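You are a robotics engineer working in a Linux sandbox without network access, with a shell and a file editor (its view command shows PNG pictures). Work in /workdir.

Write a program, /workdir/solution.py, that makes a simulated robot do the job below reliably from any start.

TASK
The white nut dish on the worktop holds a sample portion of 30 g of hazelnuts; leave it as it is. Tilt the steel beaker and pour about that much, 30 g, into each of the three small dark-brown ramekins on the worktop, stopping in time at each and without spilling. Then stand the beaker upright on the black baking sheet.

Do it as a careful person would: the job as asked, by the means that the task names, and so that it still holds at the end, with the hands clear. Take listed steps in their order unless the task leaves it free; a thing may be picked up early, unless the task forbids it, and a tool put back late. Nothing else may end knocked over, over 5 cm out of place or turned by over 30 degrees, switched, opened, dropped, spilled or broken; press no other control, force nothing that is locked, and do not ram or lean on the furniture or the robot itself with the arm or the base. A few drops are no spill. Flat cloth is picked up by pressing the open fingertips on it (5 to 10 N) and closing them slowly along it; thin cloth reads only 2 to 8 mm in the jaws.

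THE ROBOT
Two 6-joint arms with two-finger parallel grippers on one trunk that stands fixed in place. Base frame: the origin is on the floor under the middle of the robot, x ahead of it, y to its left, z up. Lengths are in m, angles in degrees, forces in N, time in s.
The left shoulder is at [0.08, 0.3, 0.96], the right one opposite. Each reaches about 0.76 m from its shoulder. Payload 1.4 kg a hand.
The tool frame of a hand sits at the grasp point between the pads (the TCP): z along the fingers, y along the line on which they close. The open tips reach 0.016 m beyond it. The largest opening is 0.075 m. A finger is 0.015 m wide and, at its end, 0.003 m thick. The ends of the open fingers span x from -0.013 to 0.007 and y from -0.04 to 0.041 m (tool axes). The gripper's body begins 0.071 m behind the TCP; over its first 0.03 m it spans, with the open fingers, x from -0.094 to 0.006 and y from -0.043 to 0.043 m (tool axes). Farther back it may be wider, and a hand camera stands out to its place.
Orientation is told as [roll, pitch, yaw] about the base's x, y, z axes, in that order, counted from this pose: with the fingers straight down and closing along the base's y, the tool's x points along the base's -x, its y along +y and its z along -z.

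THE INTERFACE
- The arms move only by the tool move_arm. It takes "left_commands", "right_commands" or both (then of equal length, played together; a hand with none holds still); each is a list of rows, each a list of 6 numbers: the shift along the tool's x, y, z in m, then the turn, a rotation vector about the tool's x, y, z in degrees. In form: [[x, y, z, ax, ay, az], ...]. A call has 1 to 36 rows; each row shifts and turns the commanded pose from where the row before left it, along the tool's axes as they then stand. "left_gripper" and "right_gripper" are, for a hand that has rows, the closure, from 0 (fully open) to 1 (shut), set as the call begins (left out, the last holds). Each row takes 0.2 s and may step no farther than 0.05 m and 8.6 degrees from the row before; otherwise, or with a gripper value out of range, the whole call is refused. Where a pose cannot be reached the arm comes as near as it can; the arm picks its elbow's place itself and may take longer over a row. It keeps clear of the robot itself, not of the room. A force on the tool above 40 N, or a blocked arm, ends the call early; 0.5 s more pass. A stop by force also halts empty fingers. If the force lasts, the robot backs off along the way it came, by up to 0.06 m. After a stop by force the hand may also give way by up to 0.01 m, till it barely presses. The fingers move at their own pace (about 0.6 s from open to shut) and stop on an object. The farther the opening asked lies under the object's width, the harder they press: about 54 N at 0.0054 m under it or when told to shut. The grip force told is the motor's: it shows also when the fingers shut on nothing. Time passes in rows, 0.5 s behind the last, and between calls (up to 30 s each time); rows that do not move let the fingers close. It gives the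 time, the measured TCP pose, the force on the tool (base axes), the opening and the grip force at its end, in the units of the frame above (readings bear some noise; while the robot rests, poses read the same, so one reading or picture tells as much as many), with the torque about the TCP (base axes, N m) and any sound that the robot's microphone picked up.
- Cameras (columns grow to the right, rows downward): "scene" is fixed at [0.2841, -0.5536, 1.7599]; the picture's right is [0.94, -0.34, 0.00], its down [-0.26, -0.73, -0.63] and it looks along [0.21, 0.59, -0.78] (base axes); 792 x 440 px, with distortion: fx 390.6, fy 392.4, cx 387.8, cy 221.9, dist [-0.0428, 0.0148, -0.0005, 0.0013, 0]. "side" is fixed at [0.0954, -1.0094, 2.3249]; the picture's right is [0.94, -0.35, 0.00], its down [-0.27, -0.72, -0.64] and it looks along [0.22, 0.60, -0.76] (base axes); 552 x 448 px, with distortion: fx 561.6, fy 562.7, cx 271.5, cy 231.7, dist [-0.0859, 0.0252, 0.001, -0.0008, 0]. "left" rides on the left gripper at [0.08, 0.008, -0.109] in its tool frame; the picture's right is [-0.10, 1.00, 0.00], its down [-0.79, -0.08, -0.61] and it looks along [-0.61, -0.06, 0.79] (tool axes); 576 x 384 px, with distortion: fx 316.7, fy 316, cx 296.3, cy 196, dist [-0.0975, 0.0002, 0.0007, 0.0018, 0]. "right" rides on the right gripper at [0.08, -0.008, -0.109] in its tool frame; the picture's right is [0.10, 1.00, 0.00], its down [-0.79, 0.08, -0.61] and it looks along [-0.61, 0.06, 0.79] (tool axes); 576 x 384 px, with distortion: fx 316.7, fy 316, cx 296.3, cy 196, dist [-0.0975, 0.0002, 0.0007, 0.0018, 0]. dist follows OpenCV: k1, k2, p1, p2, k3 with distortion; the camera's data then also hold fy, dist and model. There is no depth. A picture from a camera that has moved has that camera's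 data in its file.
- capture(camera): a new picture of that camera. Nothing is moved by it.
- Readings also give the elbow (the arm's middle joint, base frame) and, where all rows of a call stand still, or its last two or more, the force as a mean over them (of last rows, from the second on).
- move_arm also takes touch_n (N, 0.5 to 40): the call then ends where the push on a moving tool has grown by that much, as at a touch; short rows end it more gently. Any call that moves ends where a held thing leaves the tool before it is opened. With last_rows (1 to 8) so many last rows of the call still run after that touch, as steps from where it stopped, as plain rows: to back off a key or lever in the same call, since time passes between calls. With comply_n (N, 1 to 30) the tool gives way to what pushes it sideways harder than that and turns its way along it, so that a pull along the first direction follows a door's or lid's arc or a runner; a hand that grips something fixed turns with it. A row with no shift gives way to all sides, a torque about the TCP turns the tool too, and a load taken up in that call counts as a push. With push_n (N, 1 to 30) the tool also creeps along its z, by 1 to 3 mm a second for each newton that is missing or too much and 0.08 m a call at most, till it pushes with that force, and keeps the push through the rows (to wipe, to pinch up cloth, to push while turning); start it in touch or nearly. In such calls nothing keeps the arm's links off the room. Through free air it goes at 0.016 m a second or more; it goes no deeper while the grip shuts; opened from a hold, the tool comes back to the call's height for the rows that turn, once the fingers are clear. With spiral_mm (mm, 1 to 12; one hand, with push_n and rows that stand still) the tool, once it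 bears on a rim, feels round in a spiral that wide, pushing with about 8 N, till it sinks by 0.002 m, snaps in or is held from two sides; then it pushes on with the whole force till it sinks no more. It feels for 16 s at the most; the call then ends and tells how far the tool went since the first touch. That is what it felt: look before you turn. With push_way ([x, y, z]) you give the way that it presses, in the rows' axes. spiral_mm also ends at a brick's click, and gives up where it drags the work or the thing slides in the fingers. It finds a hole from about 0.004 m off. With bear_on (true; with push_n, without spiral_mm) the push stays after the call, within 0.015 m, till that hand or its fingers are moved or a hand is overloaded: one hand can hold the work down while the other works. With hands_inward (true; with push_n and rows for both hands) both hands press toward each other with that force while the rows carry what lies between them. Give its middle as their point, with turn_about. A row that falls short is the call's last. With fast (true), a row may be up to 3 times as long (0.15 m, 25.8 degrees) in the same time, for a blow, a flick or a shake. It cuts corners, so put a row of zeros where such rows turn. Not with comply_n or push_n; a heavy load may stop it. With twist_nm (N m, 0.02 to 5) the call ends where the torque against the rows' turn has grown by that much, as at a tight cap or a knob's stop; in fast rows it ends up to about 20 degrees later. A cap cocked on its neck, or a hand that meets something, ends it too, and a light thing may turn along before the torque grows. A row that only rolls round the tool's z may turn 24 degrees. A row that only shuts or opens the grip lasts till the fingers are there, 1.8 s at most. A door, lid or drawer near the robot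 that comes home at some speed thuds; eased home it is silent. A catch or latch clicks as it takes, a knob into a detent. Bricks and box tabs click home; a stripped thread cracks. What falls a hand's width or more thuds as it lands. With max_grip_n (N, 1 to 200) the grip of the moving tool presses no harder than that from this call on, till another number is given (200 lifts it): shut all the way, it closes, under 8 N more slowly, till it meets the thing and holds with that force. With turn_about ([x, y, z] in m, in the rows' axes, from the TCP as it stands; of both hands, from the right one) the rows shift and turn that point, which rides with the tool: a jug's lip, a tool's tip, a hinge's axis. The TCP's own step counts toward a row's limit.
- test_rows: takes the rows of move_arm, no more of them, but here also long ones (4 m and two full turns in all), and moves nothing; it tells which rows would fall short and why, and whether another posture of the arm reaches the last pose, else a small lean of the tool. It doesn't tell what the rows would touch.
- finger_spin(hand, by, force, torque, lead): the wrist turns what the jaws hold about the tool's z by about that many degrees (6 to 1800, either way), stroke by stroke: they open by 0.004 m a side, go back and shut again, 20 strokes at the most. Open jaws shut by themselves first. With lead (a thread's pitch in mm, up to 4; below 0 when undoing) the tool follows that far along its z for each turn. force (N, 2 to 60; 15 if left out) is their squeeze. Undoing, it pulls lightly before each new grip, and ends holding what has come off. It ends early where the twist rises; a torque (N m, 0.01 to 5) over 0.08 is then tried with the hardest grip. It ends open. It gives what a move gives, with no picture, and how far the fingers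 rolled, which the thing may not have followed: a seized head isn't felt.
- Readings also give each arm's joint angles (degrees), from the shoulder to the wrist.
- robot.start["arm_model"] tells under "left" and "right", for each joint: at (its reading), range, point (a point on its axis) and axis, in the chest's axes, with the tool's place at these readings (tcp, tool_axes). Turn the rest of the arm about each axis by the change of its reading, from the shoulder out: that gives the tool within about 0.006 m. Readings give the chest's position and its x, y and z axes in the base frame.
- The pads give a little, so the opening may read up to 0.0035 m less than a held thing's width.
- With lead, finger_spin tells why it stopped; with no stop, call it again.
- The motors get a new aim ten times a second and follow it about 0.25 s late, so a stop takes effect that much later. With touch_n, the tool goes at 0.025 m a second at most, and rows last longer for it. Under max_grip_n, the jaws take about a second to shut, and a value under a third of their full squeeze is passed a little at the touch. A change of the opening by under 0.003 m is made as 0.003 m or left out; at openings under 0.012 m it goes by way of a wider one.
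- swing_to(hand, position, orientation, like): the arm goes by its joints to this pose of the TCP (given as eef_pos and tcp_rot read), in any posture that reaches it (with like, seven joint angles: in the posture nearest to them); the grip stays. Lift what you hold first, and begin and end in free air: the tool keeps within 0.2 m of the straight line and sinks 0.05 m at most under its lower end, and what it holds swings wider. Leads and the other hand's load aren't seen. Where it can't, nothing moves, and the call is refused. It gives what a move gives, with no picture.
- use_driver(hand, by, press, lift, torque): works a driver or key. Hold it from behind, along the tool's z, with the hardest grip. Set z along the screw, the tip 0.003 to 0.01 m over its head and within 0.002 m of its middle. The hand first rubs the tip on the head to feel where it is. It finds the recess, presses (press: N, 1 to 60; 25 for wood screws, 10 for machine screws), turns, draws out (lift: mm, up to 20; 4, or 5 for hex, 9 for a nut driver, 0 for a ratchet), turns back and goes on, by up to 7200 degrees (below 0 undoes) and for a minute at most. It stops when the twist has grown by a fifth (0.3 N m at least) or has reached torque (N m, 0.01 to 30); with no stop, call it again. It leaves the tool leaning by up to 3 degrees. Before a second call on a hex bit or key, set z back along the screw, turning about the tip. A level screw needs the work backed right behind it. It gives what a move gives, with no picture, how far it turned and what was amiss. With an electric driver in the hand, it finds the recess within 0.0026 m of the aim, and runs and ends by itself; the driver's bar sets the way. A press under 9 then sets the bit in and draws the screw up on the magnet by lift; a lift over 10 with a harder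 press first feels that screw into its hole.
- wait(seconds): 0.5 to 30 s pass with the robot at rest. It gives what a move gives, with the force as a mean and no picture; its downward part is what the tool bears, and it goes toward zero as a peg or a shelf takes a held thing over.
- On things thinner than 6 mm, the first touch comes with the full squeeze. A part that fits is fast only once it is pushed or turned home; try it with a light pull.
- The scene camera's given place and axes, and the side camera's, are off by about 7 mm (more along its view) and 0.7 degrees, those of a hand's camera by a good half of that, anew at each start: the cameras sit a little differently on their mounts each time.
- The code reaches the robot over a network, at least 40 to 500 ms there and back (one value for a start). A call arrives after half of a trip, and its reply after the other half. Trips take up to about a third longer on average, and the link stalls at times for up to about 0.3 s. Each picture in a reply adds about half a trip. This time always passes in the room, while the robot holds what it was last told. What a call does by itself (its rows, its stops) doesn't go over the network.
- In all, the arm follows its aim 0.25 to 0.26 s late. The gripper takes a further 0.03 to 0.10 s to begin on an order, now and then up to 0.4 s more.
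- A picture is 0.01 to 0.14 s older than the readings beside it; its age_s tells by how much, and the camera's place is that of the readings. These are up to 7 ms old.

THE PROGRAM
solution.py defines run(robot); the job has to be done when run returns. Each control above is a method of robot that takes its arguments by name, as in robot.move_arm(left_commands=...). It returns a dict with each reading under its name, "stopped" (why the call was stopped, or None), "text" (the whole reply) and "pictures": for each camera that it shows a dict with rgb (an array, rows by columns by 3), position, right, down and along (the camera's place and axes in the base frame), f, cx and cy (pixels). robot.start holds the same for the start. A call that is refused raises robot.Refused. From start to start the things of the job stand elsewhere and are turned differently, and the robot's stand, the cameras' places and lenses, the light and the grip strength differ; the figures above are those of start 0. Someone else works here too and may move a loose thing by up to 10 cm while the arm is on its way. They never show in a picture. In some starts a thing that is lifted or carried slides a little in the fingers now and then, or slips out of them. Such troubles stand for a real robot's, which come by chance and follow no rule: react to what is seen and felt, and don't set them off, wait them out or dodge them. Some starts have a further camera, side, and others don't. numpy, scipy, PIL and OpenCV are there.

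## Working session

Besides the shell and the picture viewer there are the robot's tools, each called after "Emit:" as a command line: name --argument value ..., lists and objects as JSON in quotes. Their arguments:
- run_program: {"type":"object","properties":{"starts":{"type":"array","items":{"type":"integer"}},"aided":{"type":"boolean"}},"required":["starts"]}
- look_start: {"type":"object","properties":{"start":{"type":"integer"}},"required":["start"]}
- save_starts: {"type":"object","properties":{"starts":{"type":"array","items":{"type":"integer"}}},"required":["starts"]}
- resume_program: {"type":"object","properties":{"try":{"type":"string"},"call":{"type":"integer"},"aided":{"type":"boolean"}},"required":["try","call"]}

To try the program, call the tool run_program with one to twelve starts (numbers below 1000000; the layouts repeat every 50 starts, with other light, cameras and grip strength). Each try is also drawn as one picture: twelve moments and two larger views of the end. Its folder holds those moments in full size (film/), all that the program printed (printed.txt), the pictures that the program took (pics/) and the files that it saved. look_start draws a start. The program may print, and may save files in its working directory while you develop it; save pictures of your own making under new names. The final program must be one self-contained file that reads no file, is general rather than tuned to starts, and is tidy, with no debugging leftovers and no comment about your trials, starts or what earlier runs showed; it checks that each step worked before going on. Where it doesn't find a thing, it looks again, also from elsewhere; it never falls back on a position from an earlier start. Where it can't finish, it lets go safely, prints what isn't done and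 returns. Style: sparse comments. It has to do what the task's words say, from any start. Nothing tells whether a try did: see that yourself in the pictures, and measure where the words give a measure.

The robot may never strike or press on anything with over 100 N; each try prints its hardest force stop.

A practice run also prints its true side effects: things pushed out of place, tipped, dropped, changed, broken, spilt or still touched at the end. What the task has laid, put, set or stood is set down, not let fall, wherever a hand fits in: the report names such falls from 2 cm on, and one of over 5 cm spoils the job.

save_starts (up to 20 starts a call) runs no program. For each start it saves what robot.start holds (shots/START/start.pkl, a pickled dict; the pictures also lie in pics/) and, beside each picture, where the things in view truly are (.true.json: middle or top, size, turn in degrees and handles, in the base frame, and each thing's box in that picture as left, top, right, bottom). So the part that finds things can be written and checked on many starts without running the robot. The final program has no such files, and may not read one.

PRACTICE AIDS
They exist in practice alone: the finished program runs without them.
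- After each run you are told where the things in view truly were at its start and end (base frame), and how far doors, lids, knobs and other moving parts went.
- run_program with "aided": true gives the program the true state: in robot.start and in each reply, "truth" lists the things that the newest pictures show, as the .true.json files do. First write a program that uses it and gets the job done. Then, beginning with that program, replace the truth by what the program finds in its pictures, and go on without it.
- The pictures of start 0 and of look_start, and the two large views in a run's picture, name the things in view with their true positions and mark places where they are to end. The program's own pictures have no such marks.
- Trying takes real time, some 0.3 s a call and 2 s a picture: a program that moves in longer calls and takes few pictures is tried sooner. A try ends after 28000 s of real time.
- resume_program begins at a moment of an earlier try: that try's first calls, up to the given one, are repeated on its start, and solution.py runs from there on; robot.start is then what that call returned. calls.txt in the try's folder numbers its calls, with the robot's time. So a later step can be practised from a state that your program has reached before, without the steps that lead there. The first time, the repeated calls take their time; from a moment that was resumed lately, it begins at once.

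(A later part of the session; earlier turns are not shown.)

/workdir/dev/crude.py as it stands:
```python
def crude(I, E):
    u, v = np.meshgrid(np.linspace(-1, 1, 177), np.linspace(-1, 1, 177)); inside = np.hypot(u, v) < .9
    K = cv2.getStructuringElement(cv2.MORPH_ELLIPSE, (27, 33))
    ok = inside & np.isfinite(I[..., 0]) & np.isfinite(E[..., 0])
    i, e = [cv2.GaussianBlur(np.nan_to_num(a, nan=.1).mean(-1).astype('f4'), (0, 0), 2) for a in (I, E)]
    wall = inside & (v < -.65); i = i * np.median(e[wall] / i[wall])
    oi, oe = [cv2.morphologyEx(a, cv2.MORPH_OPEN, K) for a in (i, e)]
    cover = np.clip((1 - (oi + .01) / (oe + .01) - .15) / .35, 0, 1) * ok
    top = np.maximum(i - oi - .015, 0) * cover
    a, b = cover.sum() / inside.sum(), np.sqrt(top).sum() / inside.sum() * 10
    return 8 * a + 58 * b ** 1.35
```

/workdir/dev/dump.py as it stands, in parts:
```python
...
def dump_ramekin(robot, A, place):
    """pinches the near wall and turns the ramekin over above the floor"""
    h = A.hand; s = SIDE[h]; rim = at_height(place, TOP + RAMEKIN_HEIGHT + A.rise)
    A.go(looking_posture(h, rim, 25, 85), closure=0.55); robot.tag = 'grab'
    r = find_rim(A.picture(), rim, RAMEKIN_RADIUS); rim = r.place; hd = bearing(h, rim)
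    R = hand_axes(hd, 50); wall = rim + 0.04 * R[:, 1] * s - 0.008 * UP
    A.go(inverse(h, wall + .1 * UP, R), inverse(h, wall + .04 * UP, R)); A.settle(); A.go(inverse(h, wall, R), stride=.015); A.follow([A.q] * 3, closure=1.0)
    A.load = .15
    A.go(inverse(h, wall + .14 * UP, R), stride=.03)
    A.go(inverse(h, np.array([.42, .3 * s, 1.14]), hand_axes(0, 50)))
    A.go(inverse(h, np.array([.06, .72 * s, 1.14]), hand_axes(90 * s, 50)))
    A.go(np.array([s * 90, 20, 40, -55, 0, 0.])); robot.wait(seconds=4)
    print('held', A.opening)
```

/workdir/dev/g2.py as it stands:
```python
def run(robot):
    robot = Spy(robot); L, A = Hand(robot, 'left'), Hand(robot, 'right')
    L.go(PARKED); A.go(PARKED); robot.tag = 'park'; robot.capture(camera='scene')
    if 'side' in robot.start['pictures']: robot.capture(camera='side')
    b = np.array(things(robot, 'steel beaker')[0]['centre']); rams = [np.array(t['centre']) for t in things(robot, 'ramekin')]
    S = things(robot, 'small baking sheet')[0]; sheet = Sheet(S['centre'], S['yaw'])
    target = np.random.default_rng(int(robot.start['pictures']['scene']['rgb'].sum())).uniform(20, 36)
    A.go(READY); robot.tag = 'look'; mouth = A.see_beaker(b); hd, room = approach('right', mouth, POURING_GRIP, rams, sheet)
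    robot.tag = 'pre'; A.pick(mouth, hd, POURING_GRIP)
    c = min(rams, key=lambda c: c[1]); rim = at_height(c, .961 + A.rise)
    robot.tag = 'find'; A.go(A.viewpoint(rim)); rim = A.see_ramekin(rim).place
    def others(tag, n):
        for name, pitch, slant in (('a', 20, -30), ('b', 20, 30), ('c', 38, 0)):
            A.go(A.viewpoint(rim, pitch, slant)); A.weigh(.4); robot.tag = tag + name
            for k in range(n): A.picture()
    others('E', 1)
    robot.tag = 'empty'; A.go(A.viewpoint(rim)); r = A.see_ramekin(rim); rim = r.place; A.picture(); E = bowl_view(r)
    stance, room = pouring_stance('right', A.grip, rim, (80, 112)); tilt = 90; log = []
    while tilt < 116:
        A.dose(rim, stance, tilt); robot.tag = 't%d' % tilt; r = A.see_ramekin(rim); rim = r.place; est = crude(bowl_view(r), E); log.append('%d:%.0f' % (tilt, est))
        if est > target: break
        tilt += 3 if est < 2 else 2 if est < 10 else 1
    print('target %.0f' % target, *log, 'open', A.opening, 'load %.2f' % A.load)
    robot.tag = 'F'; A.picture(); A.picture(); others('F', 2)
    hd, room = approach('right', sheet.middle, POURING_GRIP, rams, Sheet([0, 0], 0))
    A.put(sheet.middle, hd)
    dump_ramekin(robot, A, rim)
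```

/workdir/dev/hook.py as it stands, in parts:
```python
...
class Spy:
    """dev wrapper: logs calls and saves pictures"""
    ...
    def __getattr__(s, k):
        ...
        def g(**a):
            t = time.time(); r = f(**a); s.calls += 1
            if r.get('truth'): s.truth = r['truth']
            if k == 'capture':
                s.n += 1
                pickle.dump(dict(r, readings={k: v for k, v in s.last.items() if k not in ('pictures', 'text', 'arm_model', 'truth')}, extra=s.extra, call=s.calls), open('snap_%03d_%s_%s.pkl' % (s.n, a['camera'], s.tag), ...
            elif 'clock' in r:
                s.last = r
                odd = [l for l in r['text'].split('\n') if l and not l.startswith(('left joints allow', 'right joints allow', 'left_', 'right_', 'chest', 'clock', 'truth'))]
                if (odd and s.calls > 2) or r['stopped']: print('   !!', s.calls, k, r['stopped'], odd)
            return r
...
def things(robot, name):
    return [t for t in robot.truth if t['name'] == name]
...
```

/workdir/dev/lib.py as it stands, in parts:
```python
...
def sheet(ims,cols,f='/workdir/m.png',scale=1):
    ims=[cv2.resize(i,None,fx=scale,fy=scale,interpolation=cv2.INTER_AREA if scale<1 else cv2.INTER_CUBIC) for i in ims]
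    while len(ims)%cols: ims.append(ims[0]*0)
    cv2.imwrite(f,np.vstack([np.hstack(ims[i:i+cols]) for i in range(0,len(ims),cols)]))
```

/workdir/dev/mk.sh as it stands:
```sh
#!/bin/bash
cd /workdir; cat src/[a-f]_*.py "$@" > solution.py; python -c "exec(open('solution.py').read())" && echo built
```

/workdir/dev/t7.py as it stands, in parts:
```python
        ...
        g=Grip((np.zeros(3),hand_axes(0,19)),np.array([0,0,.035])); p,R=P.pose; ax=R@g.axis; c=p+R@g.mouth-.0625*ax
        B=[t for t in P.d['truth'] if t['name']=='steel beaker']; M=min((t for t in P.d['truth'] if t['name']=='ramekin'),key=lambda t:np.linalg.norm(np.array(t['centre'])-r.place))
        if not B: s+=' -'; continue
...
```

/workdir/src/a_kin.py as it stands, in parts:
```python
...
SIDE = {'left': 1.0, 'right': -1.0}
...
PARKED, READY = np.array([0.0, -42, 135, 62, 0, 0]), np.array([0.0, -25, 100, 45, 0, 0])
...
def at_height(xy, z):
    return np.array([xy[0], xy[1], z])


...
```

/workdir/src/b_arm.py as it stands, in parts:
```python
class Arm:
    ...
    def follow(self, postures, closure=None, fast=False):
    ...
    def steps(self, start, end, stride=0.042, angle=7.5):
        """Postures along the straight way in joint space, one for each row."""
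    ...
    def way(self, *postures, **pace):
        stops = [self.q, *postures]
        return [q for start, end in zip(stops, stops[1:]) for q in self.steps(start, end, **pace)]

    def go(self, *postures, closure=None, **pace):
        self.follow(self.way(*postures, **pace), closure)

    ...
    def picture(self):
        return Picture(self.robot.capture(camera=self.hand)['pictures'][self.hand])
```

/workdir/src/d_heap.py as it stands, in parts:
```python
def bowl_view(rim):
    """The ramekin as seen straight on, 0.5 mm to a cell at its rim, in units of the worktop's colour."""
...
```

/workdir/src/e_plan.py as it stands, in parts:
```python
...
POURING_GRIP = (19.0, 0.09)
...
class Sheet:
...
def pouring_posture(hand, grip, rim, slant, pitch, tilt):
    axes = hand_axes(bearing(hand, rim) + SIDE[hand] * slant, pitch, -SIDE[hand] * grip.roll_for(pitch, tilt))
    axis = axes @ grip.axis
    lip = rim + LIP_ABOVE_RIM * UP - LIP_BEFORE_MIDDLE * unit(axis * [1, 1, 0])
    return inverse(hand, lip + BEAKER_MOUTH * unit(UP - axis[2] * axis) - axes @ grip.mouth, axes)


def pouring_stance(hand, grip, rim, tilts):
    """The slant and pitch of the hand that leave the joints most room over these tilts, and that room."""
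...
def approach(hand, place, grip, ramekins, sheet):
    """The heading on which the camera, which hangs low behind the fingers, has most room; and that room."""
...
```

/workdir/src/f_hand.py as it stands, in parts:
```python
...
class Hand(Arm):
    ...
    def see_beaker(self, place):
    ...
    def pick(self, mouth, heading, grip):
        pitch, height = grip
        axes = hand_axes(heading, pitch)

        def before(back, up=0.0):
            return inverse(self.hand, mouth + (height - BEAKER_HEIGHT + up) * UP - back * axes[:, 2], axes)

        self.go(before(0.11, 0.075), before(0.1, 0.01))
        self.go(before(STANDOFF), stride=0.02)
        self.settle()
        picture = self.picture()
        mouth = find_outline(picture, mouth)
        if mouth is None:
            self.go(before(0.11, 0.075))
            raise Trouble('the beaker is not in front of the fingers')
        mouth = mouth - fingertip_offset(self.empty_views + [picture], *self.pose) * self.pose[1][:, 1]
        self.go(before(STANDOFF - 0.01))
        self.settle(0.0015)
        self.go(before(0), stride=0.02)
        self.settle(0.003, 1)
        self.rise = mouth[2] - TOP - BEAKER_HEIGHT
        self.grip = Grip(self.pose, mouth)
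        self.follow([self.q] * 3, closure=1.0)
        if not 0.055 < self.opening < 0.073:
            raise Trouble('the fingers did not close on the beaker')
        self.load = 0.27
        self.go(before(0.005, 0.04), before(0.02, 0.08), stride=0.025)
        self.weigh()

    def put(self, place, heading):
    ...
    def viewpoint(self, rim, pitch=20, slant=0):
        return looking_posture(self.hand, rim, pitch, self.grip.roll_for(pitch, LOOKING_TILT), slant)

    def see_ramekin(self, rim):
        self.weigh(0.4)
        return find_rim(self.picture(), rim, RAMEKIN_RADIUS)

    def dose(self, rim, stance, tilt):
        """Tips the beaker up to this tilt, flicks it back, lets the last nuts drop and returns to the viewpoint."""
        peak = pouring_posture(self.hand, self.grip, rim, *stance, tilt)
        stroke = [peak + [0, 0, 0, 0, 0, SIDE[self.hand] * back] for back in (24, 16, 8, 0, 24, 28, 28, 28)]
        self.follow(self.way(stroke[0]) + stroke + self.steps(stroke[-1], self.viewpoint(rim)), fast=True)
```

View /workdir/m.png

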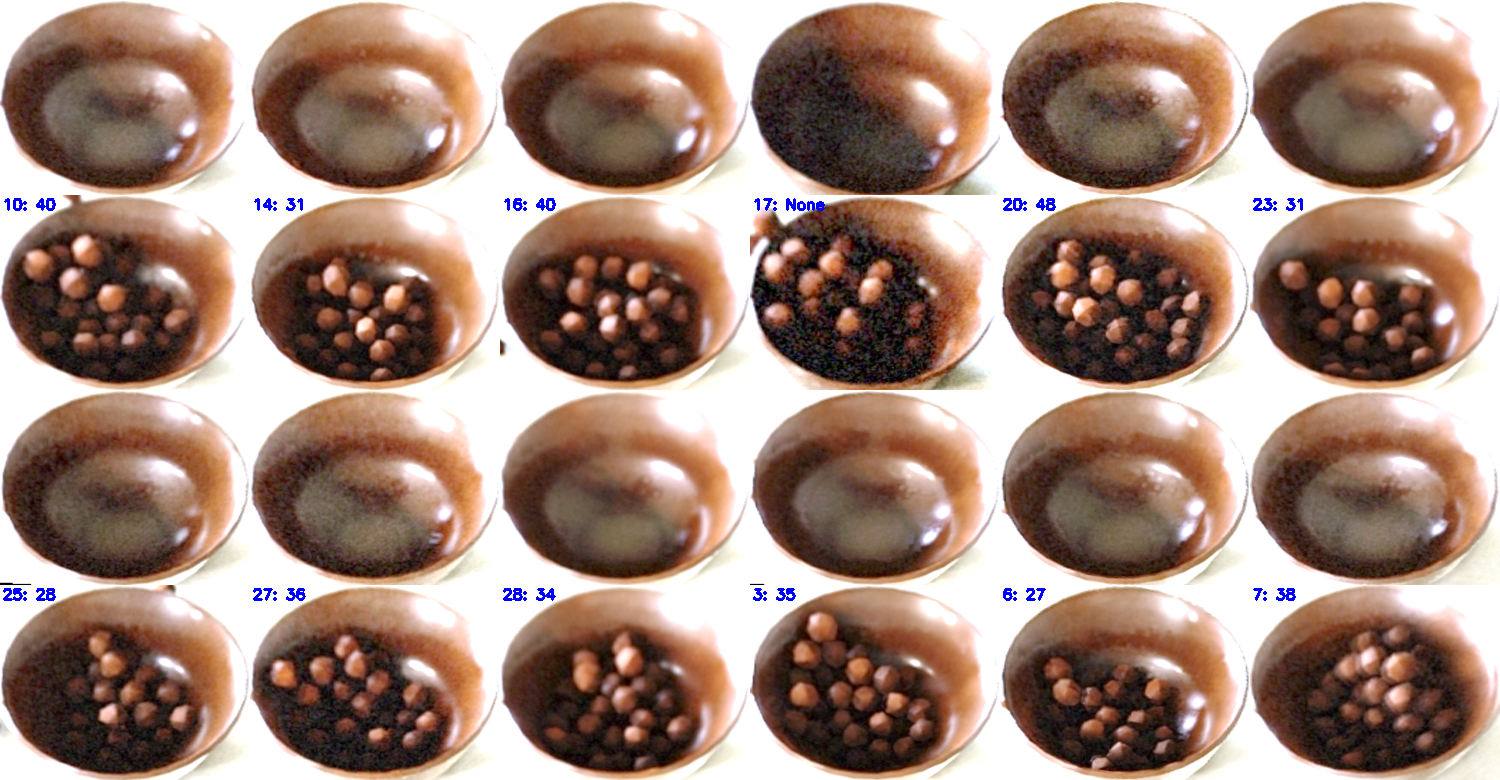

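```bash
cd /workdir && sed -i 's/^POURING_GRIP = .*/POURING_GRIP = (20.0, 0.084)/; s/^LIP_ABOVE_RIM.*/LIP_ABOVE_RIM, LIP_BEFORE_MIDDLE = 0.023, 0.010/; s/^LOOKING_TILT.*/LOOKING_TILT = 76.0/' src/e_plan.py && python - <<'E'
s=open('/workdir/src/f_hand.py').read()
s=s[:s.index("    def dose(")]+'''    def dose(self, rim, stance, tilt, shape):
        """Tips the beaker up to this tilt and back, lets the last nuts drop and returns to the viewpoint."""
        peak = pouring_posture(self.hand, self.grip, rim, *stance, tilt)
        stroke = [peak + [0, 0, 0, 0, 0, SIDE[self.hand] * back] for back in shape]
        self.follow(self.way(stroke[0]) + stroke + self.steps(stroke[-1], self.viewpoint(rim)), fast=True)
'''
s=s.replace("        self.load = 0.27\n","        self.shut = self.opening\n        self.load = 0.27\n")
open('/workdir/src/f_hand.py','w').write(s)
E
cat > dev/g3.py <<'E'
SHAPES = dict(A=(16, 8, 0, 8, 16, 16, 16, 16, 22), B=(16, 8, 0, 16, 16, 16, 16, 22), C=(16, 16, -4, 16, 16, 16, 16, 22))
POLICY = {58: 'A', 60: 'B', 63: 'C'}
def run(robot):
    robot = Spy(robot); L, A = Hand(robot, 'left'), Hand(robot, 'right')
    L.go(PARKED); A.go(PARKED); robot.tag = 'park'; robot.capture(camera='scene')
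    b0 = things(robot, 'steel beaker')[0]; b = np.array(b0['centre']); rams = [np.array(t['centre']) for t in things(robot, 'ramekin')]
    S = things(robot, 'small baking sheet')[0]; sheet = Sheet(S['centre'], S['yaw'])
    pol = {46: 'A', -12: 'B', 59: 'C', 78: 'A', 0: 'B', 18: 'C', -55: 'A', -23: 'B', 93: 'C', -77: 'A', -6: 'B', -40: 'C'}.get(int(b0['yaw']), 'A')
    A.go(READY); robot.tag = 'look'; mouth = A.see_beaker(b); hd, room = approach('right', mouth, POURING_GRIP, rams, sheet)
    robot.tag = 'pre'; A.pick(mouth, hd, POURING_GRIP); print(pol, 'shut', A.shut, A.opening, A.grip.mouth)
    tilt = 95; first = True
    for n, c in enumerate(sorted(rams, key=lambda c: -np.hypot(c[0] - .06, c[1] + .3))):
        rim = at_height(c, .961 + A.rise); robot.extra = None
        robot.tag = '%d_find' % n; A.go(A.viewpoint(rim)); rim = A.see_ramekin(rim).place; robot.extra = rim
        robot.tag = '%d_empty' % n; A.go(A.viewpoint(rim)); r = A.see_ramekin(rim); rim = r.place; A.picture(); E = bowl_view(r)
        tilt -= 2; stance, room = pouring_stance('right', A.grip, rim, (tilt - 20, tilt + 14)); log = []; was = 0
        while tilt < 122:
            A.dose(rim, stance, tilt, SHAPES[pol]); robot.tag = '%d_t%.1f' % (n, tilt); r = A.see_ramekin(rim); rim = r.place; est = crude(bowl_view(r), E); log.append('%g:%.0f' % (tilt, est))
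            if est > 27.5: break
            tilt += 2 if est < 2.5 and first else 1 if est < 8 else 0.5 if est - was < 2.5 else 0
            was = max(was, est)
        first = False; print(*log, 'open', A.opening)
        robot.tag = '%d_F' % n; A.picture(); A.picture()
    hd, room = approach('right', sheet.middle, POURING_GRIP, rams, Sheet([0, 0], 0))
    A.put(sheet.middle, hd)
    dump_ramekin(robot, A, rim)
E
sed -i "s/R = hand_axes(hd, 50); wall/R = hand_axes(hd, 45); wall/" dev/dump.py
sed -i "s/odd = \[l for/odd = [l[:110] for/" dev/hook.py
dev/mk.sh dev/hook.py dev/dump.py dev/crude.py dev/g3.py
```

```text
built
```

Emit:
run_program --starts '[3,6,7,10,14,16,17,20,23,25,27,28]' --aided true

```text
start 3: the program ran to its end; ended at 383 s after 161 calls; force stops 0; side effects: steel beaker tipped; ramekin tipped; spilled 30 ml or g; ramekin was pushed out of place; ramekin was pushed out of place; ramekin is still touched; picture: runs/016_start3/film.png
truly, at the start (base frame, m): steel beaker middle [0.581, -0.151, 0.983], turned 46.0 degrees; ramekin middle [0.47, -0.025, 0.941], turned -176.0 degrees; ramekin middle [0.523, 0.204, 0.941], turned 3.0 degrees; ramekin middle [0.617, 0.026, 0.941], turned -174.0 degrees; small baking sheet middle [0.563, -0.347, 0.93], turned 94.0 degrees; food box cupboard drawer middle [0.6, -0.265, 0.793], slid to 0.0 (shut 0.0, open 0.41); bowl cupboard drawer middle [0.599, 0.25, 0.792], slid to 0.0 (shut 0.0, open 0.41)
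truly, at the end (base frame, m): steel beaker middle [0.567, -0.35, 0.957], turned 83.0 degrees; ramekin middle [0.093, -0.673, 1.636], turned -52.0 degrees; ramekin middle [0.523, 0.204, 0.941], turned 3.0 degrees; ramekin middle [0.675, -0.04, 0.941], turned -33.0 degrees; small baking sheet middle [0.563, -0.347, 0.93], turned 94.0 degrees; bowl cupboard drawer middle [0.599, 0.25, 0.792], slid to 0.0 (shut 0.0, open 0.41)
truly, parts that move: food box cupboard drawer slides from 0 (shut) to 410 (open) mm: 0 at the start, 0 to 0 on the way, 0 at the end; bowl cupboard drawer slides from 0 (shut) to 410 (open) mm: 0 at the start, 0 to 0 on the way, 0 at the end; lid turns from 0 (shut) to 82 (open) degrees: -0 at the start, -0 to -0 on the way, -0 at the end; switch turns from 0 (shut) to 14 (open) degrees: 0 at the start, 0 to 0 on the way, 0 at the end
A shut 0.067 0.067 [-0.0396  0.     -0.0151]
93:5 94:3 95:5 96:6 97:9 97:16 97:20 97:20 97.5:20 98:22 98.5:23 99:22 99.5:25 100:31 open 0.0623
98:5 99:6 100:6 101:6 102:5 103:5 104:4 105:5 106:9 106:9 106.5:5 107.5:6 108.5:6 109.5:6 110.5:8 111:6 112:7 113:8 113.5:12 113.5:8 114:9 114.5:11 115:9 115.5:10 116:11 116.5:11 117:13 117.5:12 118:10 118.5:10 119:11 119.5:11 120:9 120.5:11 121:9 121.5:10 open 0.06
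120:0 121:0 open 0.06
held 0.0032

start 6: the program ran to its end; ended at 227 s after 128 calls; force stops 0; side effects: ramekin tipped; spilled 27 ml or g; ramekin was pushed out of place; ramekin is still touched; something was spilt; picture: runs/016_start6/film.png
truly, at the start (base frame, m): steel beaker middle [0.609, -0.034, 0.983], turned -12.0 degrees; ramekin middle [0.464, 0.008, 0.941], turned 52.0 degrees; ramekin middle [0.427, 0.244, 0.941], turned 16.0 degrees; ramekin middle [0.631, 0.121, 0.941], turned -6.0 degrees; small baking sheet middle [0.466, -0.279, 0.929], turned 0.0 degrees; bowl cupboard drawer middle [0.599, 0.25, 0.792], slid to 0.0 (shut 0.0, open 0.41); front right hob knob middle [0.391, 0.66, 0.805], turned to -0.0 degrees (shut 0.0, open 240.0)
truly, at the end (base frame, m): steel beaker middle [0.468, -0.277, 0.987], turned -19.0 degrees; ramekin middle [0.099, -0.672, 1.651], turned 78.0 degrees; ramekin middle [0.427, 0.244, 0.941], turned 16.0 degrees; ramekin middle [0.631, 0.121, 0.941], turned -6.0 degrees; small baking sheet middle [0.466, -0.279, 0.929], turned 0.0 degrees; bowl cupboard drawer middle [0.599, 0.25, 0.792], slid to 0.0 (shut 0.0, open 0.41); front right hob knob middle [0.391, 0.66, 0.805], turned to -0.0 degrees (shut 0.0, open 240.0)
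truly, parts that move: bowl cupboard drawer slides from 0 (shut) to 410 (open) mm: 0 at the start, 0 to 0 on the way, 0 at the end; front right hob knob turns from 0 (shut) to 240 (open) degrees: -0 at the start, -0 to -0 on the way, -0 at the end; food box cupboard drawer slides from 0 (shut) to 410 (open) mm: 0 at the start, 0 to 0 on the way, 0 at the end; switch turns from 0 (shut) to 14 (open) degrees: 0 at the start, 0 to 0 on the way, 0 at the end; lid turns from 0 (shut) to 82 (open) degrees: -0 at the start, -0 to -0 on the way, -0 at the end
B shut 0.0649 0.0647 [-0.0391 -0.     -0.014 ]
93:0 95:0 97:0 99:0 101:4 102:7 103:9 103.5:26 103.5:30 open 0.0642
101.5:2 102.5:1 103.5:1 104.5:6 105.5:8 106.5:13 106.5:12 107:23 107:29 open 0.0642
105:9 105:12 105:10 105.5:10 106:11 106.5:17 106.5:16 107:16 107.5:18 108:25 108:26 108.5:21 109:23 109.5:21 110:24 110.5:31 open 0.064
held 0.0057

start 7: the program ran to its end; ended at 245 s after 126 calls; force stops 0; side effects: ramekin tipped; spilled 48 ml or g; ramekin was pushed out of place; ramekin is still touched; something was spilt; picture: runs/016_start7/film.png
truly, at the start (base frame, m): steel beaker middle [0.638, -0.162, 0.983], turned 59.0 degrees; ramekin middle [0.461, -0.113, 0.941], turned -96.0 degrees; ramekin middle [0.469, 0.078, 0.941], turned 161.0 degrees; ramekin middle [0.622, 0.03, 0.941], turned 116.0 degrees; small baking sheet middle [0.612, -0.393, 0.93], turned -153.0 degrees; food box cupboard drawer middle [0.6, -0.315, 0.793], slid to 0.0 (shut 0.0, open 0.41); bowl cupboard drawer middle [0.599, 0.2, 0.792], slid to 0.0 (shut 0.0, open 0.41); front right hob knob middle [0.391, 0.61, 0.805], turned to -0.0 degrees (shut 0.0, open 240.0)
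truly, at the end (base frame, m): steel beaker middle [0.653, -0.392, 0.987], turned 18.0 degrees; ramekin middle [0.103, -0.704, 1.638], turned -139.0 degrees; ramekin middle [0.469, 0.078, 0.941], turned 161.0 degrees; ramekin middle [0.622, 0.03, 0.941], turned 116.0 degrees; small baking sheet middle [0.612, -0.393, 0.93], turned -153.0 degrees; front right hob knob middle [0.391, 0.61, 0.805], turned to -0.0 degrees (shut 0.0, open 240.0); bowl cupboard drawer middle [0.599, 0.2, 0.792], slid to 0.0 (shut 0.0, open 0.41)
truly, parts that move: food box cupboard drawer slides from 0 (shut) to 410 (open) mm: 0 at the start, 0 to 0 on the way, 0 at the end; bowl cupboard drawer slides from 0 (shut) to 410 (open) mm: 0 at the start, 0 to 0 on the way, 0 at the end; front right hob knob turns from 0 (shut) to 240 (open) degrees: -0 at the start, -0 to -0 on the way, -0 at the end; switch turns from 0 (shut) to 14 (open) degrees: 0 at the start, 0 to 0 on the way, 0 at the end; lid turns from 0 (shut) to 82 (open) degrees: -0 at the start, -0 to -0 on the way, -0 at the end
C shut 0.0647 0.0647 [-0.0379 -0.     -0.0148]
93:0 95:0 97:0 99:0 101:2 103:0 105:4 106:10 106:16 106:16 106.5:16 107:16 107.5:17 108:19 108.5:19 109:23 109:26 109.5:27 110:31 open 0.0612
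108:2 109:6 110:9 110:17 110:22 110:33 open 0.0612
108:2 109:11 109:16 109:18 109.5:23 109.5:21 110:20 110.5:28 open 0.0612
held 0.0023

start 10: the program ran to its end; ended at 198 s after 106 calls; force stops 0; side effects: ramekin tipped; spilled 32 ml or g; ramekin was pushed out of place; ramekin is still touched; something was spilt; picture: runs/016_start10/film.png
truly, at the start (base frame, m): steel beaker middle [0.578, -0.124, 0.983], turned 78.0 degrees; ramekin middle [0.436, 0.014, 0.941], turned 96.0 degrees; ramekin middle [0.446, 0.249, 0.941], turned -140.0 degrees; ramekin middle [0.57, 0.05, 0.941], turned 49.0 degrees; small baking sheet middle [0.395, -0.311, 0.929], turned 85.0 degrees; bowl cupboard drawer middle [0.549, 0.25, 0.792], slid to 0.0 (shut 0.0, open 0.41); front right hob knob middle [0.341, 0.66, 0.805], turned to -0.0 degrees (shut 0.0, open 240.0); food box cupboard drawer middle [0.55, -0.265, 0.793], slid to 0.0 (shut 0.0, open 0.41)
truly, at the end (base frame, m): steel beaker middle [0.399, -0.315, 0.987], turned 91.0 degrees; ramekin middle [0.095, -0.682, 1.638], turned 28.0 degrees; ramekin middle [0.45, 0.26, 0.941], turned -148.0 degrees; ramekin middle [0.586, 0.055, 0.941], turned 40.0 degrees; small baking sheet middle [0.395, -0.311, 0.929], turned 85.0 degrees; bowl cupboard drawer middle [0.549, 0.25, 0.792], slid to 0.0 (shut 0.0, open 0.41); front right hob knob middle [0.341, 0.66, 0.805], turned to -0.0 degrees (shut 0.0, open 240.0)
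truly, parts that move: bowl cupboard drawer slides from 0 (shut) to 410 (open) mm: 0 at the start, 0 to 0 on the way, 0 at the end; front right hob knob turns from 0 (shut) to 240 (open) degrees: -0 at the start, -0 to -0 on the way, -0 at the end; food box cupboard drawer slides from 0 (shut) to 410 (open) mm: 0 at the start, 0 to 0 on the way, 0 at the end; switch turns from 0 (shut) to 14 (open) degrees: 0 at the start, 0 to 0 on the way, 0 at the end; lid turns from 0 (shut) to 82 (open) degrees: -0 at the start, -0 to -0 on the way, -0 at the end
A shut 0.0701 0.0701 [-0.0362 -0.     -0.0134]
93:1 95:0 97:5 98:10 98:17 98:17 98.5:20 98.5:31 open 0.0698
96.5:4 97.5:6 98.5:11 98.5:12 99:15 99.5:22 99.5:20 100:29 open 0.0698
98:0 99:5 100:7 101:11 101:15 101:16 101.5:22 101.5:25 101.5:29 open 0.0698
held 0.0058

start 14: the program ran to its end; ended at 184 s after 108 calls; force stops 0; side effects: ramekin tipped; spilled 24 ml or g; ramekin was pushed out of place; ramekin is still touched; something was spilt; picture: runs/016_start14/film.png
truly, at the start (base frame, m): steel beaker middle [0.65, -0.1, 0.983], turned 0.0 degrees; ramekin middle [0.518, -0.042, 0.941], turned 32.0 degrees; ramekin middle [0.513, 0.174, 0.941], turned -81.0 degrees; ramekin middle [0.657, 0.015, 0.941], turned 132.0 degrees; small baking sheet middle [0.584, -0.299, 0.93], turned -46.0 degrees; bowl cupboard drawer middle [0.649, 0.3, 0.792], slid to 0.0 (shut 0.0, open 0.41); food box cupboard drawer middle [0.65, -0.215, 0.793], slid to 0.0 (shut 0.0, open 0.41)
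truly, at the end (base frame, m): steel beaker middle [0.593, -0.3, 0.988], turned -5.0 degrees; ramekin middle [0.114, -0.677, 1.637], turned 93.0 degrees; ramekin middle [0.514, 0.174, 0.941], turned -79.0 degrees; ramekin middle [0.657, 0.015, 0.941], turned 132.0 degrees; small baking sheet middle [0.584, -0.299, 0.93], turned -46.0 degrees
truly, parts that move: bowl cupboard drawer slides from 0 (shut) to 410 (open) mm: 0 at the start, 0 to 0 on the way, 0 at the end; food box cupboard drawer slides from 0 (shut) to 410 (open) mm: 0 at the start, 0 to 0 on the way, 0 at the end; switch turns from 0 (shut) to 14 (open) degrees: 0 at the start, 0 to 0 on the way, 0 at the end
B shut 0.0686 0.0686 [-0.0376 -0.     -0.0124]
93:2 95:5 96:5 97:9 97:13 97:15 97.5:21 97.5:20 98:31 open 0.0684
96:0 97:0 98:0 99:1 100:1 101:1 102:7 103:7 104:9 104:24 104:31 open 0.0684
102:4 103:14 103:15 103.5:20 103.5:29 open 0.0683
held 0.0029

start 16: the program ran to its end; ended at 205 s after 115 calls; force stops 0; side effects: ramekin tipped; spilled 34 ml or g; ramekin was pushed out of place; ramekin is still touched; something was spilt; picture: runs/016_start16/film.png
truly, at the start (base frame, m): steel beaker middle [0.58, -0.158, 0.983], turned 18.0 degrees; ramekin middle [0.524, -0.014, 0.941], turned -108.0 degrees; ramekin middle [0.486, 0.215, 0.941], turned 172.0 degrees; ramekin middle [0.663, 0.036, 0.941], turned -89.0 degrees; small baking sheet middle [0.652, -0.342, 0.93], turned 163.0 degrees; bowl cupboard drawer middle [0.649, 0.25, 0.792], slid to 0.0 (shut 0.0, open 0.41); food box cupboard drawer middle [0.65, -0.265, 0.793], slid to 0.0 (shut 0.0, open 0.41)
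truly, at the end (base frame, m): steel beaker middle [0.651, -0.342, 0.988], turned -1.0 degrees; ramekin middle [0.124, -0.658, 1.611], turned -148.0 degrees; ramekin middle [0.486, 0.215, 0.941], turned 172.0 degrees; ramekin middle [0.663, 0.036, 0.941], turned -89.0 degrees; small baking sheet middle [0.652, -0.342, 0.93], turned 163.0 degrees
truly, parts that move: bowl cupboard drawer slides from 0 (shut) to 410 (open) mm: 0 at the start, 0 to 0 on the way, 0 at the end; food box cupboard drawer slides from 0 (shut) to 410 (open) mm: 0 at the start, 0 to 0 on the way, 0 at the end; switch turns from 0 (shut) to 14 (open) degrees: 0 at the start, 0 to 0 on the way, 0 at the end; lid turns from 0 (shut) to 82 (open) degrees: -0 at the start, -0 to -0 on the way, -0 at the end
C shut 0.0688 0.0688 [-0.0377 -0.     -0.0137]
93:0 95:0 97:1 99:1 101:5 102:12 102:27 102:27 102.5:38 open 0.0688
100.5:1 101.5:2 102.5:3 103.5:14 103.5:16 104:15 104.5:19 104.5:23 104.5:29 open 0.0688
102.5:0 103.5:2 104.5:3 105.5:10 105.5:13 105.5:15 106:19 106:20 106.5:25 106.5:25 107:37 open 0.0685
   !! 111 move_arm None ["right hand out of reach, approached as far as the arm can: row 5 (row 5: the arm can't take that pose from thi"]
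held 0.0053

start 17: the program crashed; ended at 23 s after 15 calls; force stops 0; side effects: none; picture: runs/016_start17/film.png
truly, at the start (base frame, m): steel beaker middle [0.596, -0.069, 0.983], turned -55.0 degrees; ramekin middle [0.416, 0.054, 0.941], turned -55.0 degrees; ramekin middle [0.412, 0.269, 0.941], turned 53.0 degrees; ramekin middle [0.565, 0.139, 0.941], turned 97.0 degrees; small baking sheet middle [0.575, -0.3, 0.93], turned 140.0 degrees; bowl cupboard drawer middle [0.549, 0.3, 0.792], slid to 0.0 (shut 0.0, open 0.41); nut dish middle [0.71, 0.13, 0.943], turned 0.0 degrees
truly, at the end (base frame, m): steel beaker middle [0.588, -0.09, 0.983], turned -45.0 degrees; ramekin middle [0.416, 0.054, 0.941], turned -55.0 degrees; ramekin middle [0.412, 0.269, 0.941], turned 53.0 degrees; ramekin middle [0.565, 0.139, 0.941], turned 97.0 degrees; small baking sheet middle [0.575, -0.3, 0.93], turned 140.0 degrees; nut dish middle [0.71, 0.13, 0.943], turned 0.0 degrees; tomato middle [0.873, 0.003, 0.944], turned 0.0 degrees; food box cupboard drawer middle [0.55, -0.215, 0.793], slid to 0.0 (shut 0.0, open 0.41); bowl cupboard drawer middle [0.549, 0.3, 0.792], slid to 0.0 (shut 0.0, open 0.41); spotted mug middle [0.81, -0.336, 0.974], turned -130.0 degrees; sticky note middle [0.59, 0.015, 1.505], turned -90.0 degrees; lid middle [0.97, -0.105, 1.168], turned -70.0 degrees; water bottle middle [0.97, -0.105, 1.046], turned -70.0 degrees; kettle base plug middle [1.012, 0.02, 1.125], turned -90.0 degrees
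truly, parts that move: bowl cupboard drawer slides from 0 (shut) to 410 (open) mm: 0 at the start, 0 to 0 on the way, 0 at the end; food box cupboard drawer slides from 0 (shut) to 410 (open) mm: 0 at the start, 0 to 0 on the way, 0 at the end; switch turns from 0 (shut) to 14 (open) degrees: 0 at the start, 0 to 0 on the way, 0 at the end
   !! 15 move_arm stopped in row 5 (right hand): the held thing left the tool; the commanded pose is now the measured one ['stopped in row 5 (right hand): the held thing left the tool; the commanded pose is now the measured one']
Traceback (most recent call last):
  File "solution.py", line 602, in run
    robot.tag = 'pre'; A.pick(mouth, hd, POURING_GRIP); print(pol, 'shut', A.shut, A.opening, A.grip.mouth)
                       ~~~~~~^^^^^^^^^^^^^^^^^^^^^^^^^
  File "solution.py", line 501, in pick
    self.go(before(0.005, 0.04), before(0.02, 0.08), stride=0.025)
    ~~~~~~~^^^^^^^^^^^^^^^^^^^^^^^^^^^^^^^^^^^^^^^^^^^^^^^^^^^^^^^
  File "solution.py", line 175, in go
    self.follow(self.way(*postures, **pace), closure)
    ~~~~~~~~~~~^^^^^^^^^^^^^^^^^^^^^^^^^^^^^^^^^^^^^^
  File "solution.py", line 159, in follow
    raise Trouble(f'the {self.hand} arm was stopped: {reply["stopped"]}')
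<run_path>.Trouble: the right arm was stopped: stopped in row 5 (right hand): the held thing left the tool; the commanded pose is now the measured one

start 20: the program ran to its end; ended at 227 s after 117 calls; force stops 0; side effects: ramekin tipped; spilled 34 ml or g; ramekin was pushed out of place; ramekin is still touched; something was spilt; picture: runs/016_start20/film.png
truly, at the start (base frame, m): steel beaker middle [0.639, -0.066, 0.983], turned -23.0 degrees; ramekin middle [0.458, 0.011, 0.941], turned -83.0 degrees; ramekin middle [0.39, 0.175, 0.941], turned 6.0 degrees; ramekin middle [0.555, 0.148, 0.941], turned -114.0 degrees; small baking sheet middle [0.481, -0.25, 0.929], turned 6.0 degrees; bowl cupboard drawer middle [0.549, 0.3, 0.792], slid to 0.0 (shut 0.0, open 0.41); nut dish middle [0.71, 0.13, 0.943], turned 0.0 degrees
truly, at the end (base frame, m): steel beaker middle [0.483, -0.252, 0.987], turned -30.0 degrees; ramekin middle [0.101, -0.684, 1.64], turned -163.0 degrees; ramekin middle [0.39, 0.175, 0.941], turned 5.0 degrees; ramekin middle [0.571, 0.141, 0.941], turned -92.0 degrees; small baking sheet middle [0.481, -0.25, 0.929], turned 6.0 degrees; bowl cupboard drawer middle [0.549, 0.3, 0.792], slid to 0.0 (shut 0.0, open 0.41)
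truly, parts that move: bowl cupboard drawer slides from 0 (shut) to 410 (open) mm: 0 at the start, 0 to 0 on the way, 0 at the end; food box cupboard drawer slides from 0 (shut) to 410 (open) mm: 0 at the start, 0 to 0 on the way, 0 at the end; switch turns from 0 (shut) to 14 (open) degrees: 0 at the start, 0 to 0 on the way, 0 at the end; lid turns from 0 (shut) to 82 (open) degrees: -0 at the start, -0 to -0 on the way, -0 at the end
B shut 0.068 0.068 [-0.0393 -0.     -0.0139]
93:0 95:2 97:4 98:6 99:13 99:13 99.5:18 99.5:19 100:20 100.5:26 100.5:29 open 0.0678
98.5:0 99.5:3 100.5:3 101.5:4 102.5:2 103.5:6 104.5:16 104.5:18 105:20 105:25 105:26 105.5:28 open 0.0678
103.5:0 104.5:7 105.5:6 106.5:21 106.5:22 107:25 107:35 open 0.0678
held 0.0063

start 23: the program ran to its end; ended at 240 s after 136 calls; force stops 0; side effects: ramekin tipped; spilled 90 ml or g; ramekin was pushed out of place; ramekin is still touched; something was spilt; picture: runs/016_start23/film.png
truly, at the start (base frame, m): steel beaker middle [0.685, -0.098, 0.983], turned 93.0 degrees; ramekin middle [0.447, -0.019, 0.941], turned -8.0 degrees; ramekin middle [0.468, 0.21, 0.941], turned -137.0 degrees; ramekin middle [0.631, 0.036, 0.941], turned 90.0 degrees; small baking sheet middle [0.541, -0.352, 0.93], turned 53.0 degrees; food box cupboard drawer middle [0.6, -0.265, 0.793], slid to 0.0 (shut 0.0, open 0.41); bowl cupboard drawer middle [0.599, 0.25, 0.792], slid to 0.0 (shut 0.0, open 0.41)
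truly, at the end (base frame, m): steel beaker middle [0.578, -0.355, 0.988], turned 60.0 degrees; ramekin middle [0.07, -0.682, 1.626], turned 65.0 degrees; ramekin middle [0.472, 0.21, 0.941], turned -128.0 degrees; ramekin middle [0.633, 0.034, 0.941], turned 96.0 degrees; small baking sheet middle [0.541, -0.352, 0.93], turned 53.0 degrees; bowl cupboard drawer middle [0.599, 0.25, 0.792], slid to 0.0 (shut 0.0, open 0.41)
truly, parts that move: food box cupboard drawer slides from 0 (shut) to 410 (open) mm: 0 at the start, 0 to 0 on the way, 0 at the end; bowl cupboard drawer slides from 0 (shut) to 410 (open) mm: 0 at the start, 0 to 0 on the way, 0 at the end; switch turns from 0 (shut) to 14 (open) degrees: 0 at the start, 0 to 0 on the way, 0 at the end; lid turns from 0 (shut) to 82 (open) degrees: -0 at the start, -0 to -0 on the way, -0 at the end
C shut 0.0679 0.0679 [-0.0407 -0.     -0.0153]
93:0 95:0 97:5 98:5 99:11 99:26 99:26 99.5:26 100:42 open 0.0638
98:0 99:2 100:4 101:4 102:4 103:5 104:7 105:12 105:16 105:19 105:29 open 0.0615
103:1 104:1 105:1 106:1 107:2 108:3 109:4 110:3 111:3 112:3 113:3 114:5 115:4 116:4 117:5 118:4 119:5 120:5 121:4 open 0.0592
held 0.0064

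start 25: the program ran to its end; ended at 259 s after 118 calls; force stops 0; side effects: ramekin tipped; spilled 36 ml or g; ramekin was pushed out of place; ramekin is still touched; something was spilt; picture: runs/016_start25/film.png
truly, at the start (base frame, m): steel beaker middle [0.527, -0.146, 0.983], turned -77.0 degrees; ramekin middle [0.482, 0.0, 0.941], turned -96.0 degrees; ramekin middle [0.506, 0.239, 0.941], turned 147.0 degrees; ramekin middle [0.619, 0.093, 0.941], turned -127.0 degrees; small baking sheet middle [0.545, -0.358, 0.93], turned 90.0 degrees; food box cupboard drawer middle [0.65, -0.265, 0.793], slid to 0.0 (shut 0.0, open 0.41); bowl cupboard drawer middle [0.649, 0.25, 0.792], slid to 0.0 (shut 0.0, open 0.41)
truly, at the end (base frame, m): steel beaker middle [0.557, -0.36, 0.988], turned -103.0 degrees; ramekin middle [0.116, -0.691, 1.635], turned -145.0 degrees; ramekin middle [0.506, 0.239, 0.941], turned 147.0 degrees; ramekin middle [0.619, 0.093, 0.941], turned -127.0 degrees; small baking sheet middle [0.545, -0.358, 0.93], turned 90.0 degrees
truly, parts that move: food box cupboard drawer slides from 0 (shut) to 410 (open) mm: 0 at the start, 0 to 0 on the way, 0 at the end; bowl cupboard drawer slides from 0 (shut) to 410 (open) mm: 0 at the start, 0 to 0 on the way, 0 at the end; lid turns from 0 (shut) to 82 (open) degrees: -0 at the start, -0 to -0 on the way, -0 at the end; switch turns from 0 (shut) to 14 (open) degrees: 0 at the start, 0 to 0 on the way, 0 at the end
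A shut 0.0688 0.0688 [-0.0403 -0.     -0.0155]
93:1 95:7 96:6 97:16 97:14 97.5:19 97.5:24 97.5:26 98:25 98.5:23 99:23 99.5:27 100:28 open 0.0684
98:1 99:5 100:6 101:20 101:23 101:27 101:26 101.5:33 open 0.0684
99.5:0 100.5:1 101.5:1 102.5:1 103.5:15 103.5:19 103.5:19 104:19 104.5:18 105:34 open 0.0684
held 0.0042

start 27: the program ran to its end; ended at 339 s after 166 calls; force stops 0; side effects: steel beaker tipped; ramekin tipped; spilled 65 ml or g; ramekin was pushed out of place; ramekin was pushed out of place; ramekin is still touched; picture: runs/016_start27/film.png
truly, at the start (base frame, m): steel beaker middle [0.584, -0.157, 0.983], turned -6.0 degrees; ramekin middle [0.434, -0.027, 0.941], turned 128.0 degrees; ramekin middle [0.434, 0.167, 0.941], turned -110.0 degrees; ramekin middle [0.556, 0.107, 0.941], turned -91.0 degrees; small baking sheet middle [0.514, -0.34, 0.929], turned -2.0 degrees; bowl cupboard drawer middle [0.549, 0.25, 0.792], slid to 0.0 (shut 0.0, open 0.41); front right hob knob middle [0.341, 0.66, 0.805], turned to -0.0 degrees (shut 0.0, open 240.0); food box cupboard drawer middle [0.55, -0.265, 0.793], slid to 0.0 (shut 0.0, open 0.41)
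truly, at the end (base frame, m): steel beaker middle [0.495, -0.339, 0.956], turned -76.0 degrees; ramekin middle [0.09, -0.673, 1.636], turned 0.0 degrees; ramekin middle [0.505, 0.109, 0.941], turned -125.0 degrees; ramekin middle [0.597, 0.116, 0.941], turned -80.0 degrees; small baking sheet middle [0.514, -0.34, 0.929], turned -2.0 degrees; bowl cupboard drawer middle [0.549, 0.25, 0.792], slid to 0.0 (shut 0.0, open 0.41); front right hob knob middle [0.341, 0.66, 0.805], turned to -0.0 degrees (shut 0.0, open 240.0)
truly, parts that move: bowl cupboard drawer slides from 0 (shut) to 410 (open) mm: 0 at the start, 0 to 0 on the way, 0 at the end; front right hob knob turns from 0 (shut) to 240 (open) degrees: -0 at the start, -0 to -0 on the way, -0 at the end; food box cupboard drawer slides from 0 (shut) to 410 (open) mm: 0 at the start, 0 to 0 on the way, 0 at the end; switch turns from 0 (shut) to 14 (open) degrees: 0 at the start, 0 to 0 on the way, 0 at the end; lid turns from 0 (shut) to 82 (open) degrees: -0 at the start, -0 to -0 on the way, -0 at the end
B shut 0.0646 0.0646 [-0.034   0.     -0.0144]
93:2 95:2 97:3 98:3 99:4 100:4 101:4 102:6 103:8 103.5:9 104:9 104.5:7 105.5:29 open 0.0634
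103.5:4 104.5:6 105.5:5 106.5:10 106.5:11 107:9 107.5:15 107.5:15 108:16 108.5:18 109:17 109.5:19 110:17 110.5:18 111:20 111.5:17 112:18 112.5:22 113:19 113.5:18 114:18 114.5:17 115:18 115.5:19 116:23 116.5:25 117:25 117.5:26 118:22 118.5:24 119:23 119.5:26 120:24 120.5:26 121:26 121.5:28 open 0.0613
119.5:0 120.5:1 121.5:0 open 0.0612
held 0.0057

start 28: the program ran to its end; ended at 217 s after 108 calls; force stops 0; side effects: ramekin tipped; spilled 33 ml or g; ramekin was pushed out of place; ramekin is still touched; something was spilt; picture: runs/016_start28/film.png
truly, at the start (base frame, m): steel beaker middle [0.598, -0.08, 0.983], turned -40.0 degrees; ramekin middle [0.473, -0.063, 0.941], turned -123.0 degrees; ramekin middle [0.516, 0.12, 0.941], turned 103.0 degrees; ramekin middle [0.634, 0.077, 0.941], turned -98.0 degrees; small baking sheet middle [0.56, -0.331, 0.93], turned -104.0 degrees; food box cupboard drawer middle [0.6, -0.265, 0.793], slid to 0.0 (shut 0.0, open 0.41); bowl cupboard drawer middle [0.599, 0.25, 0.792], slid to 0.0 (shut 0.0, open 0.41)
truly, at the end (base frame, m): steel beaker middle [0.565, -0.329, 0.988], turned -73.0 degrees; ramekin middle [0.108, -0.673, 1.63], turned -121.0 degrees; ramekin middle [0.516, 0.12, 0.941], turned 103.0 degrees; ramekin middle [0.634, 0.077, 0.941], turned -97.0 degrees; small baking sheet middle [0.56, -0.331, 0.93], turned -104.0 degrees; bowl cupboard drawer middle [0.599, 0.25, 0.792], slid to 0.0 (shut 0.0, open 0.41)
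truly, parts that move: food box cupboard drawer slides from 0 (shut) to 410 (open) mm: 0 at the start, 0 to 0 on the way, 0 at the end; bowl cupboard drawer slides from 0 (shut) to 410 (open) mm: 0 at the start, 0 to 0 on the way, 0 at the end; lid turns from 0 (shut) to 82 (open) degrees: -0 at the start, -0 to -0 on the way, -0 at the end
C shut 0.0657 0.0647 [-0.0363 -0.     -0.0138]
93:0 95:0 97:1 99:1 101:3 102:5 103:14 103:28 open 0.0644
101:1 102:6 103:7 104:23 104:29 open 0.0642
102:1 103:10 103:12 103.5:12 104:11 104.5:12 105:13 105.5:13 106:18 106:22 106:21 106.5:25 106.5:31 open 0.0641
held 0.0079
```

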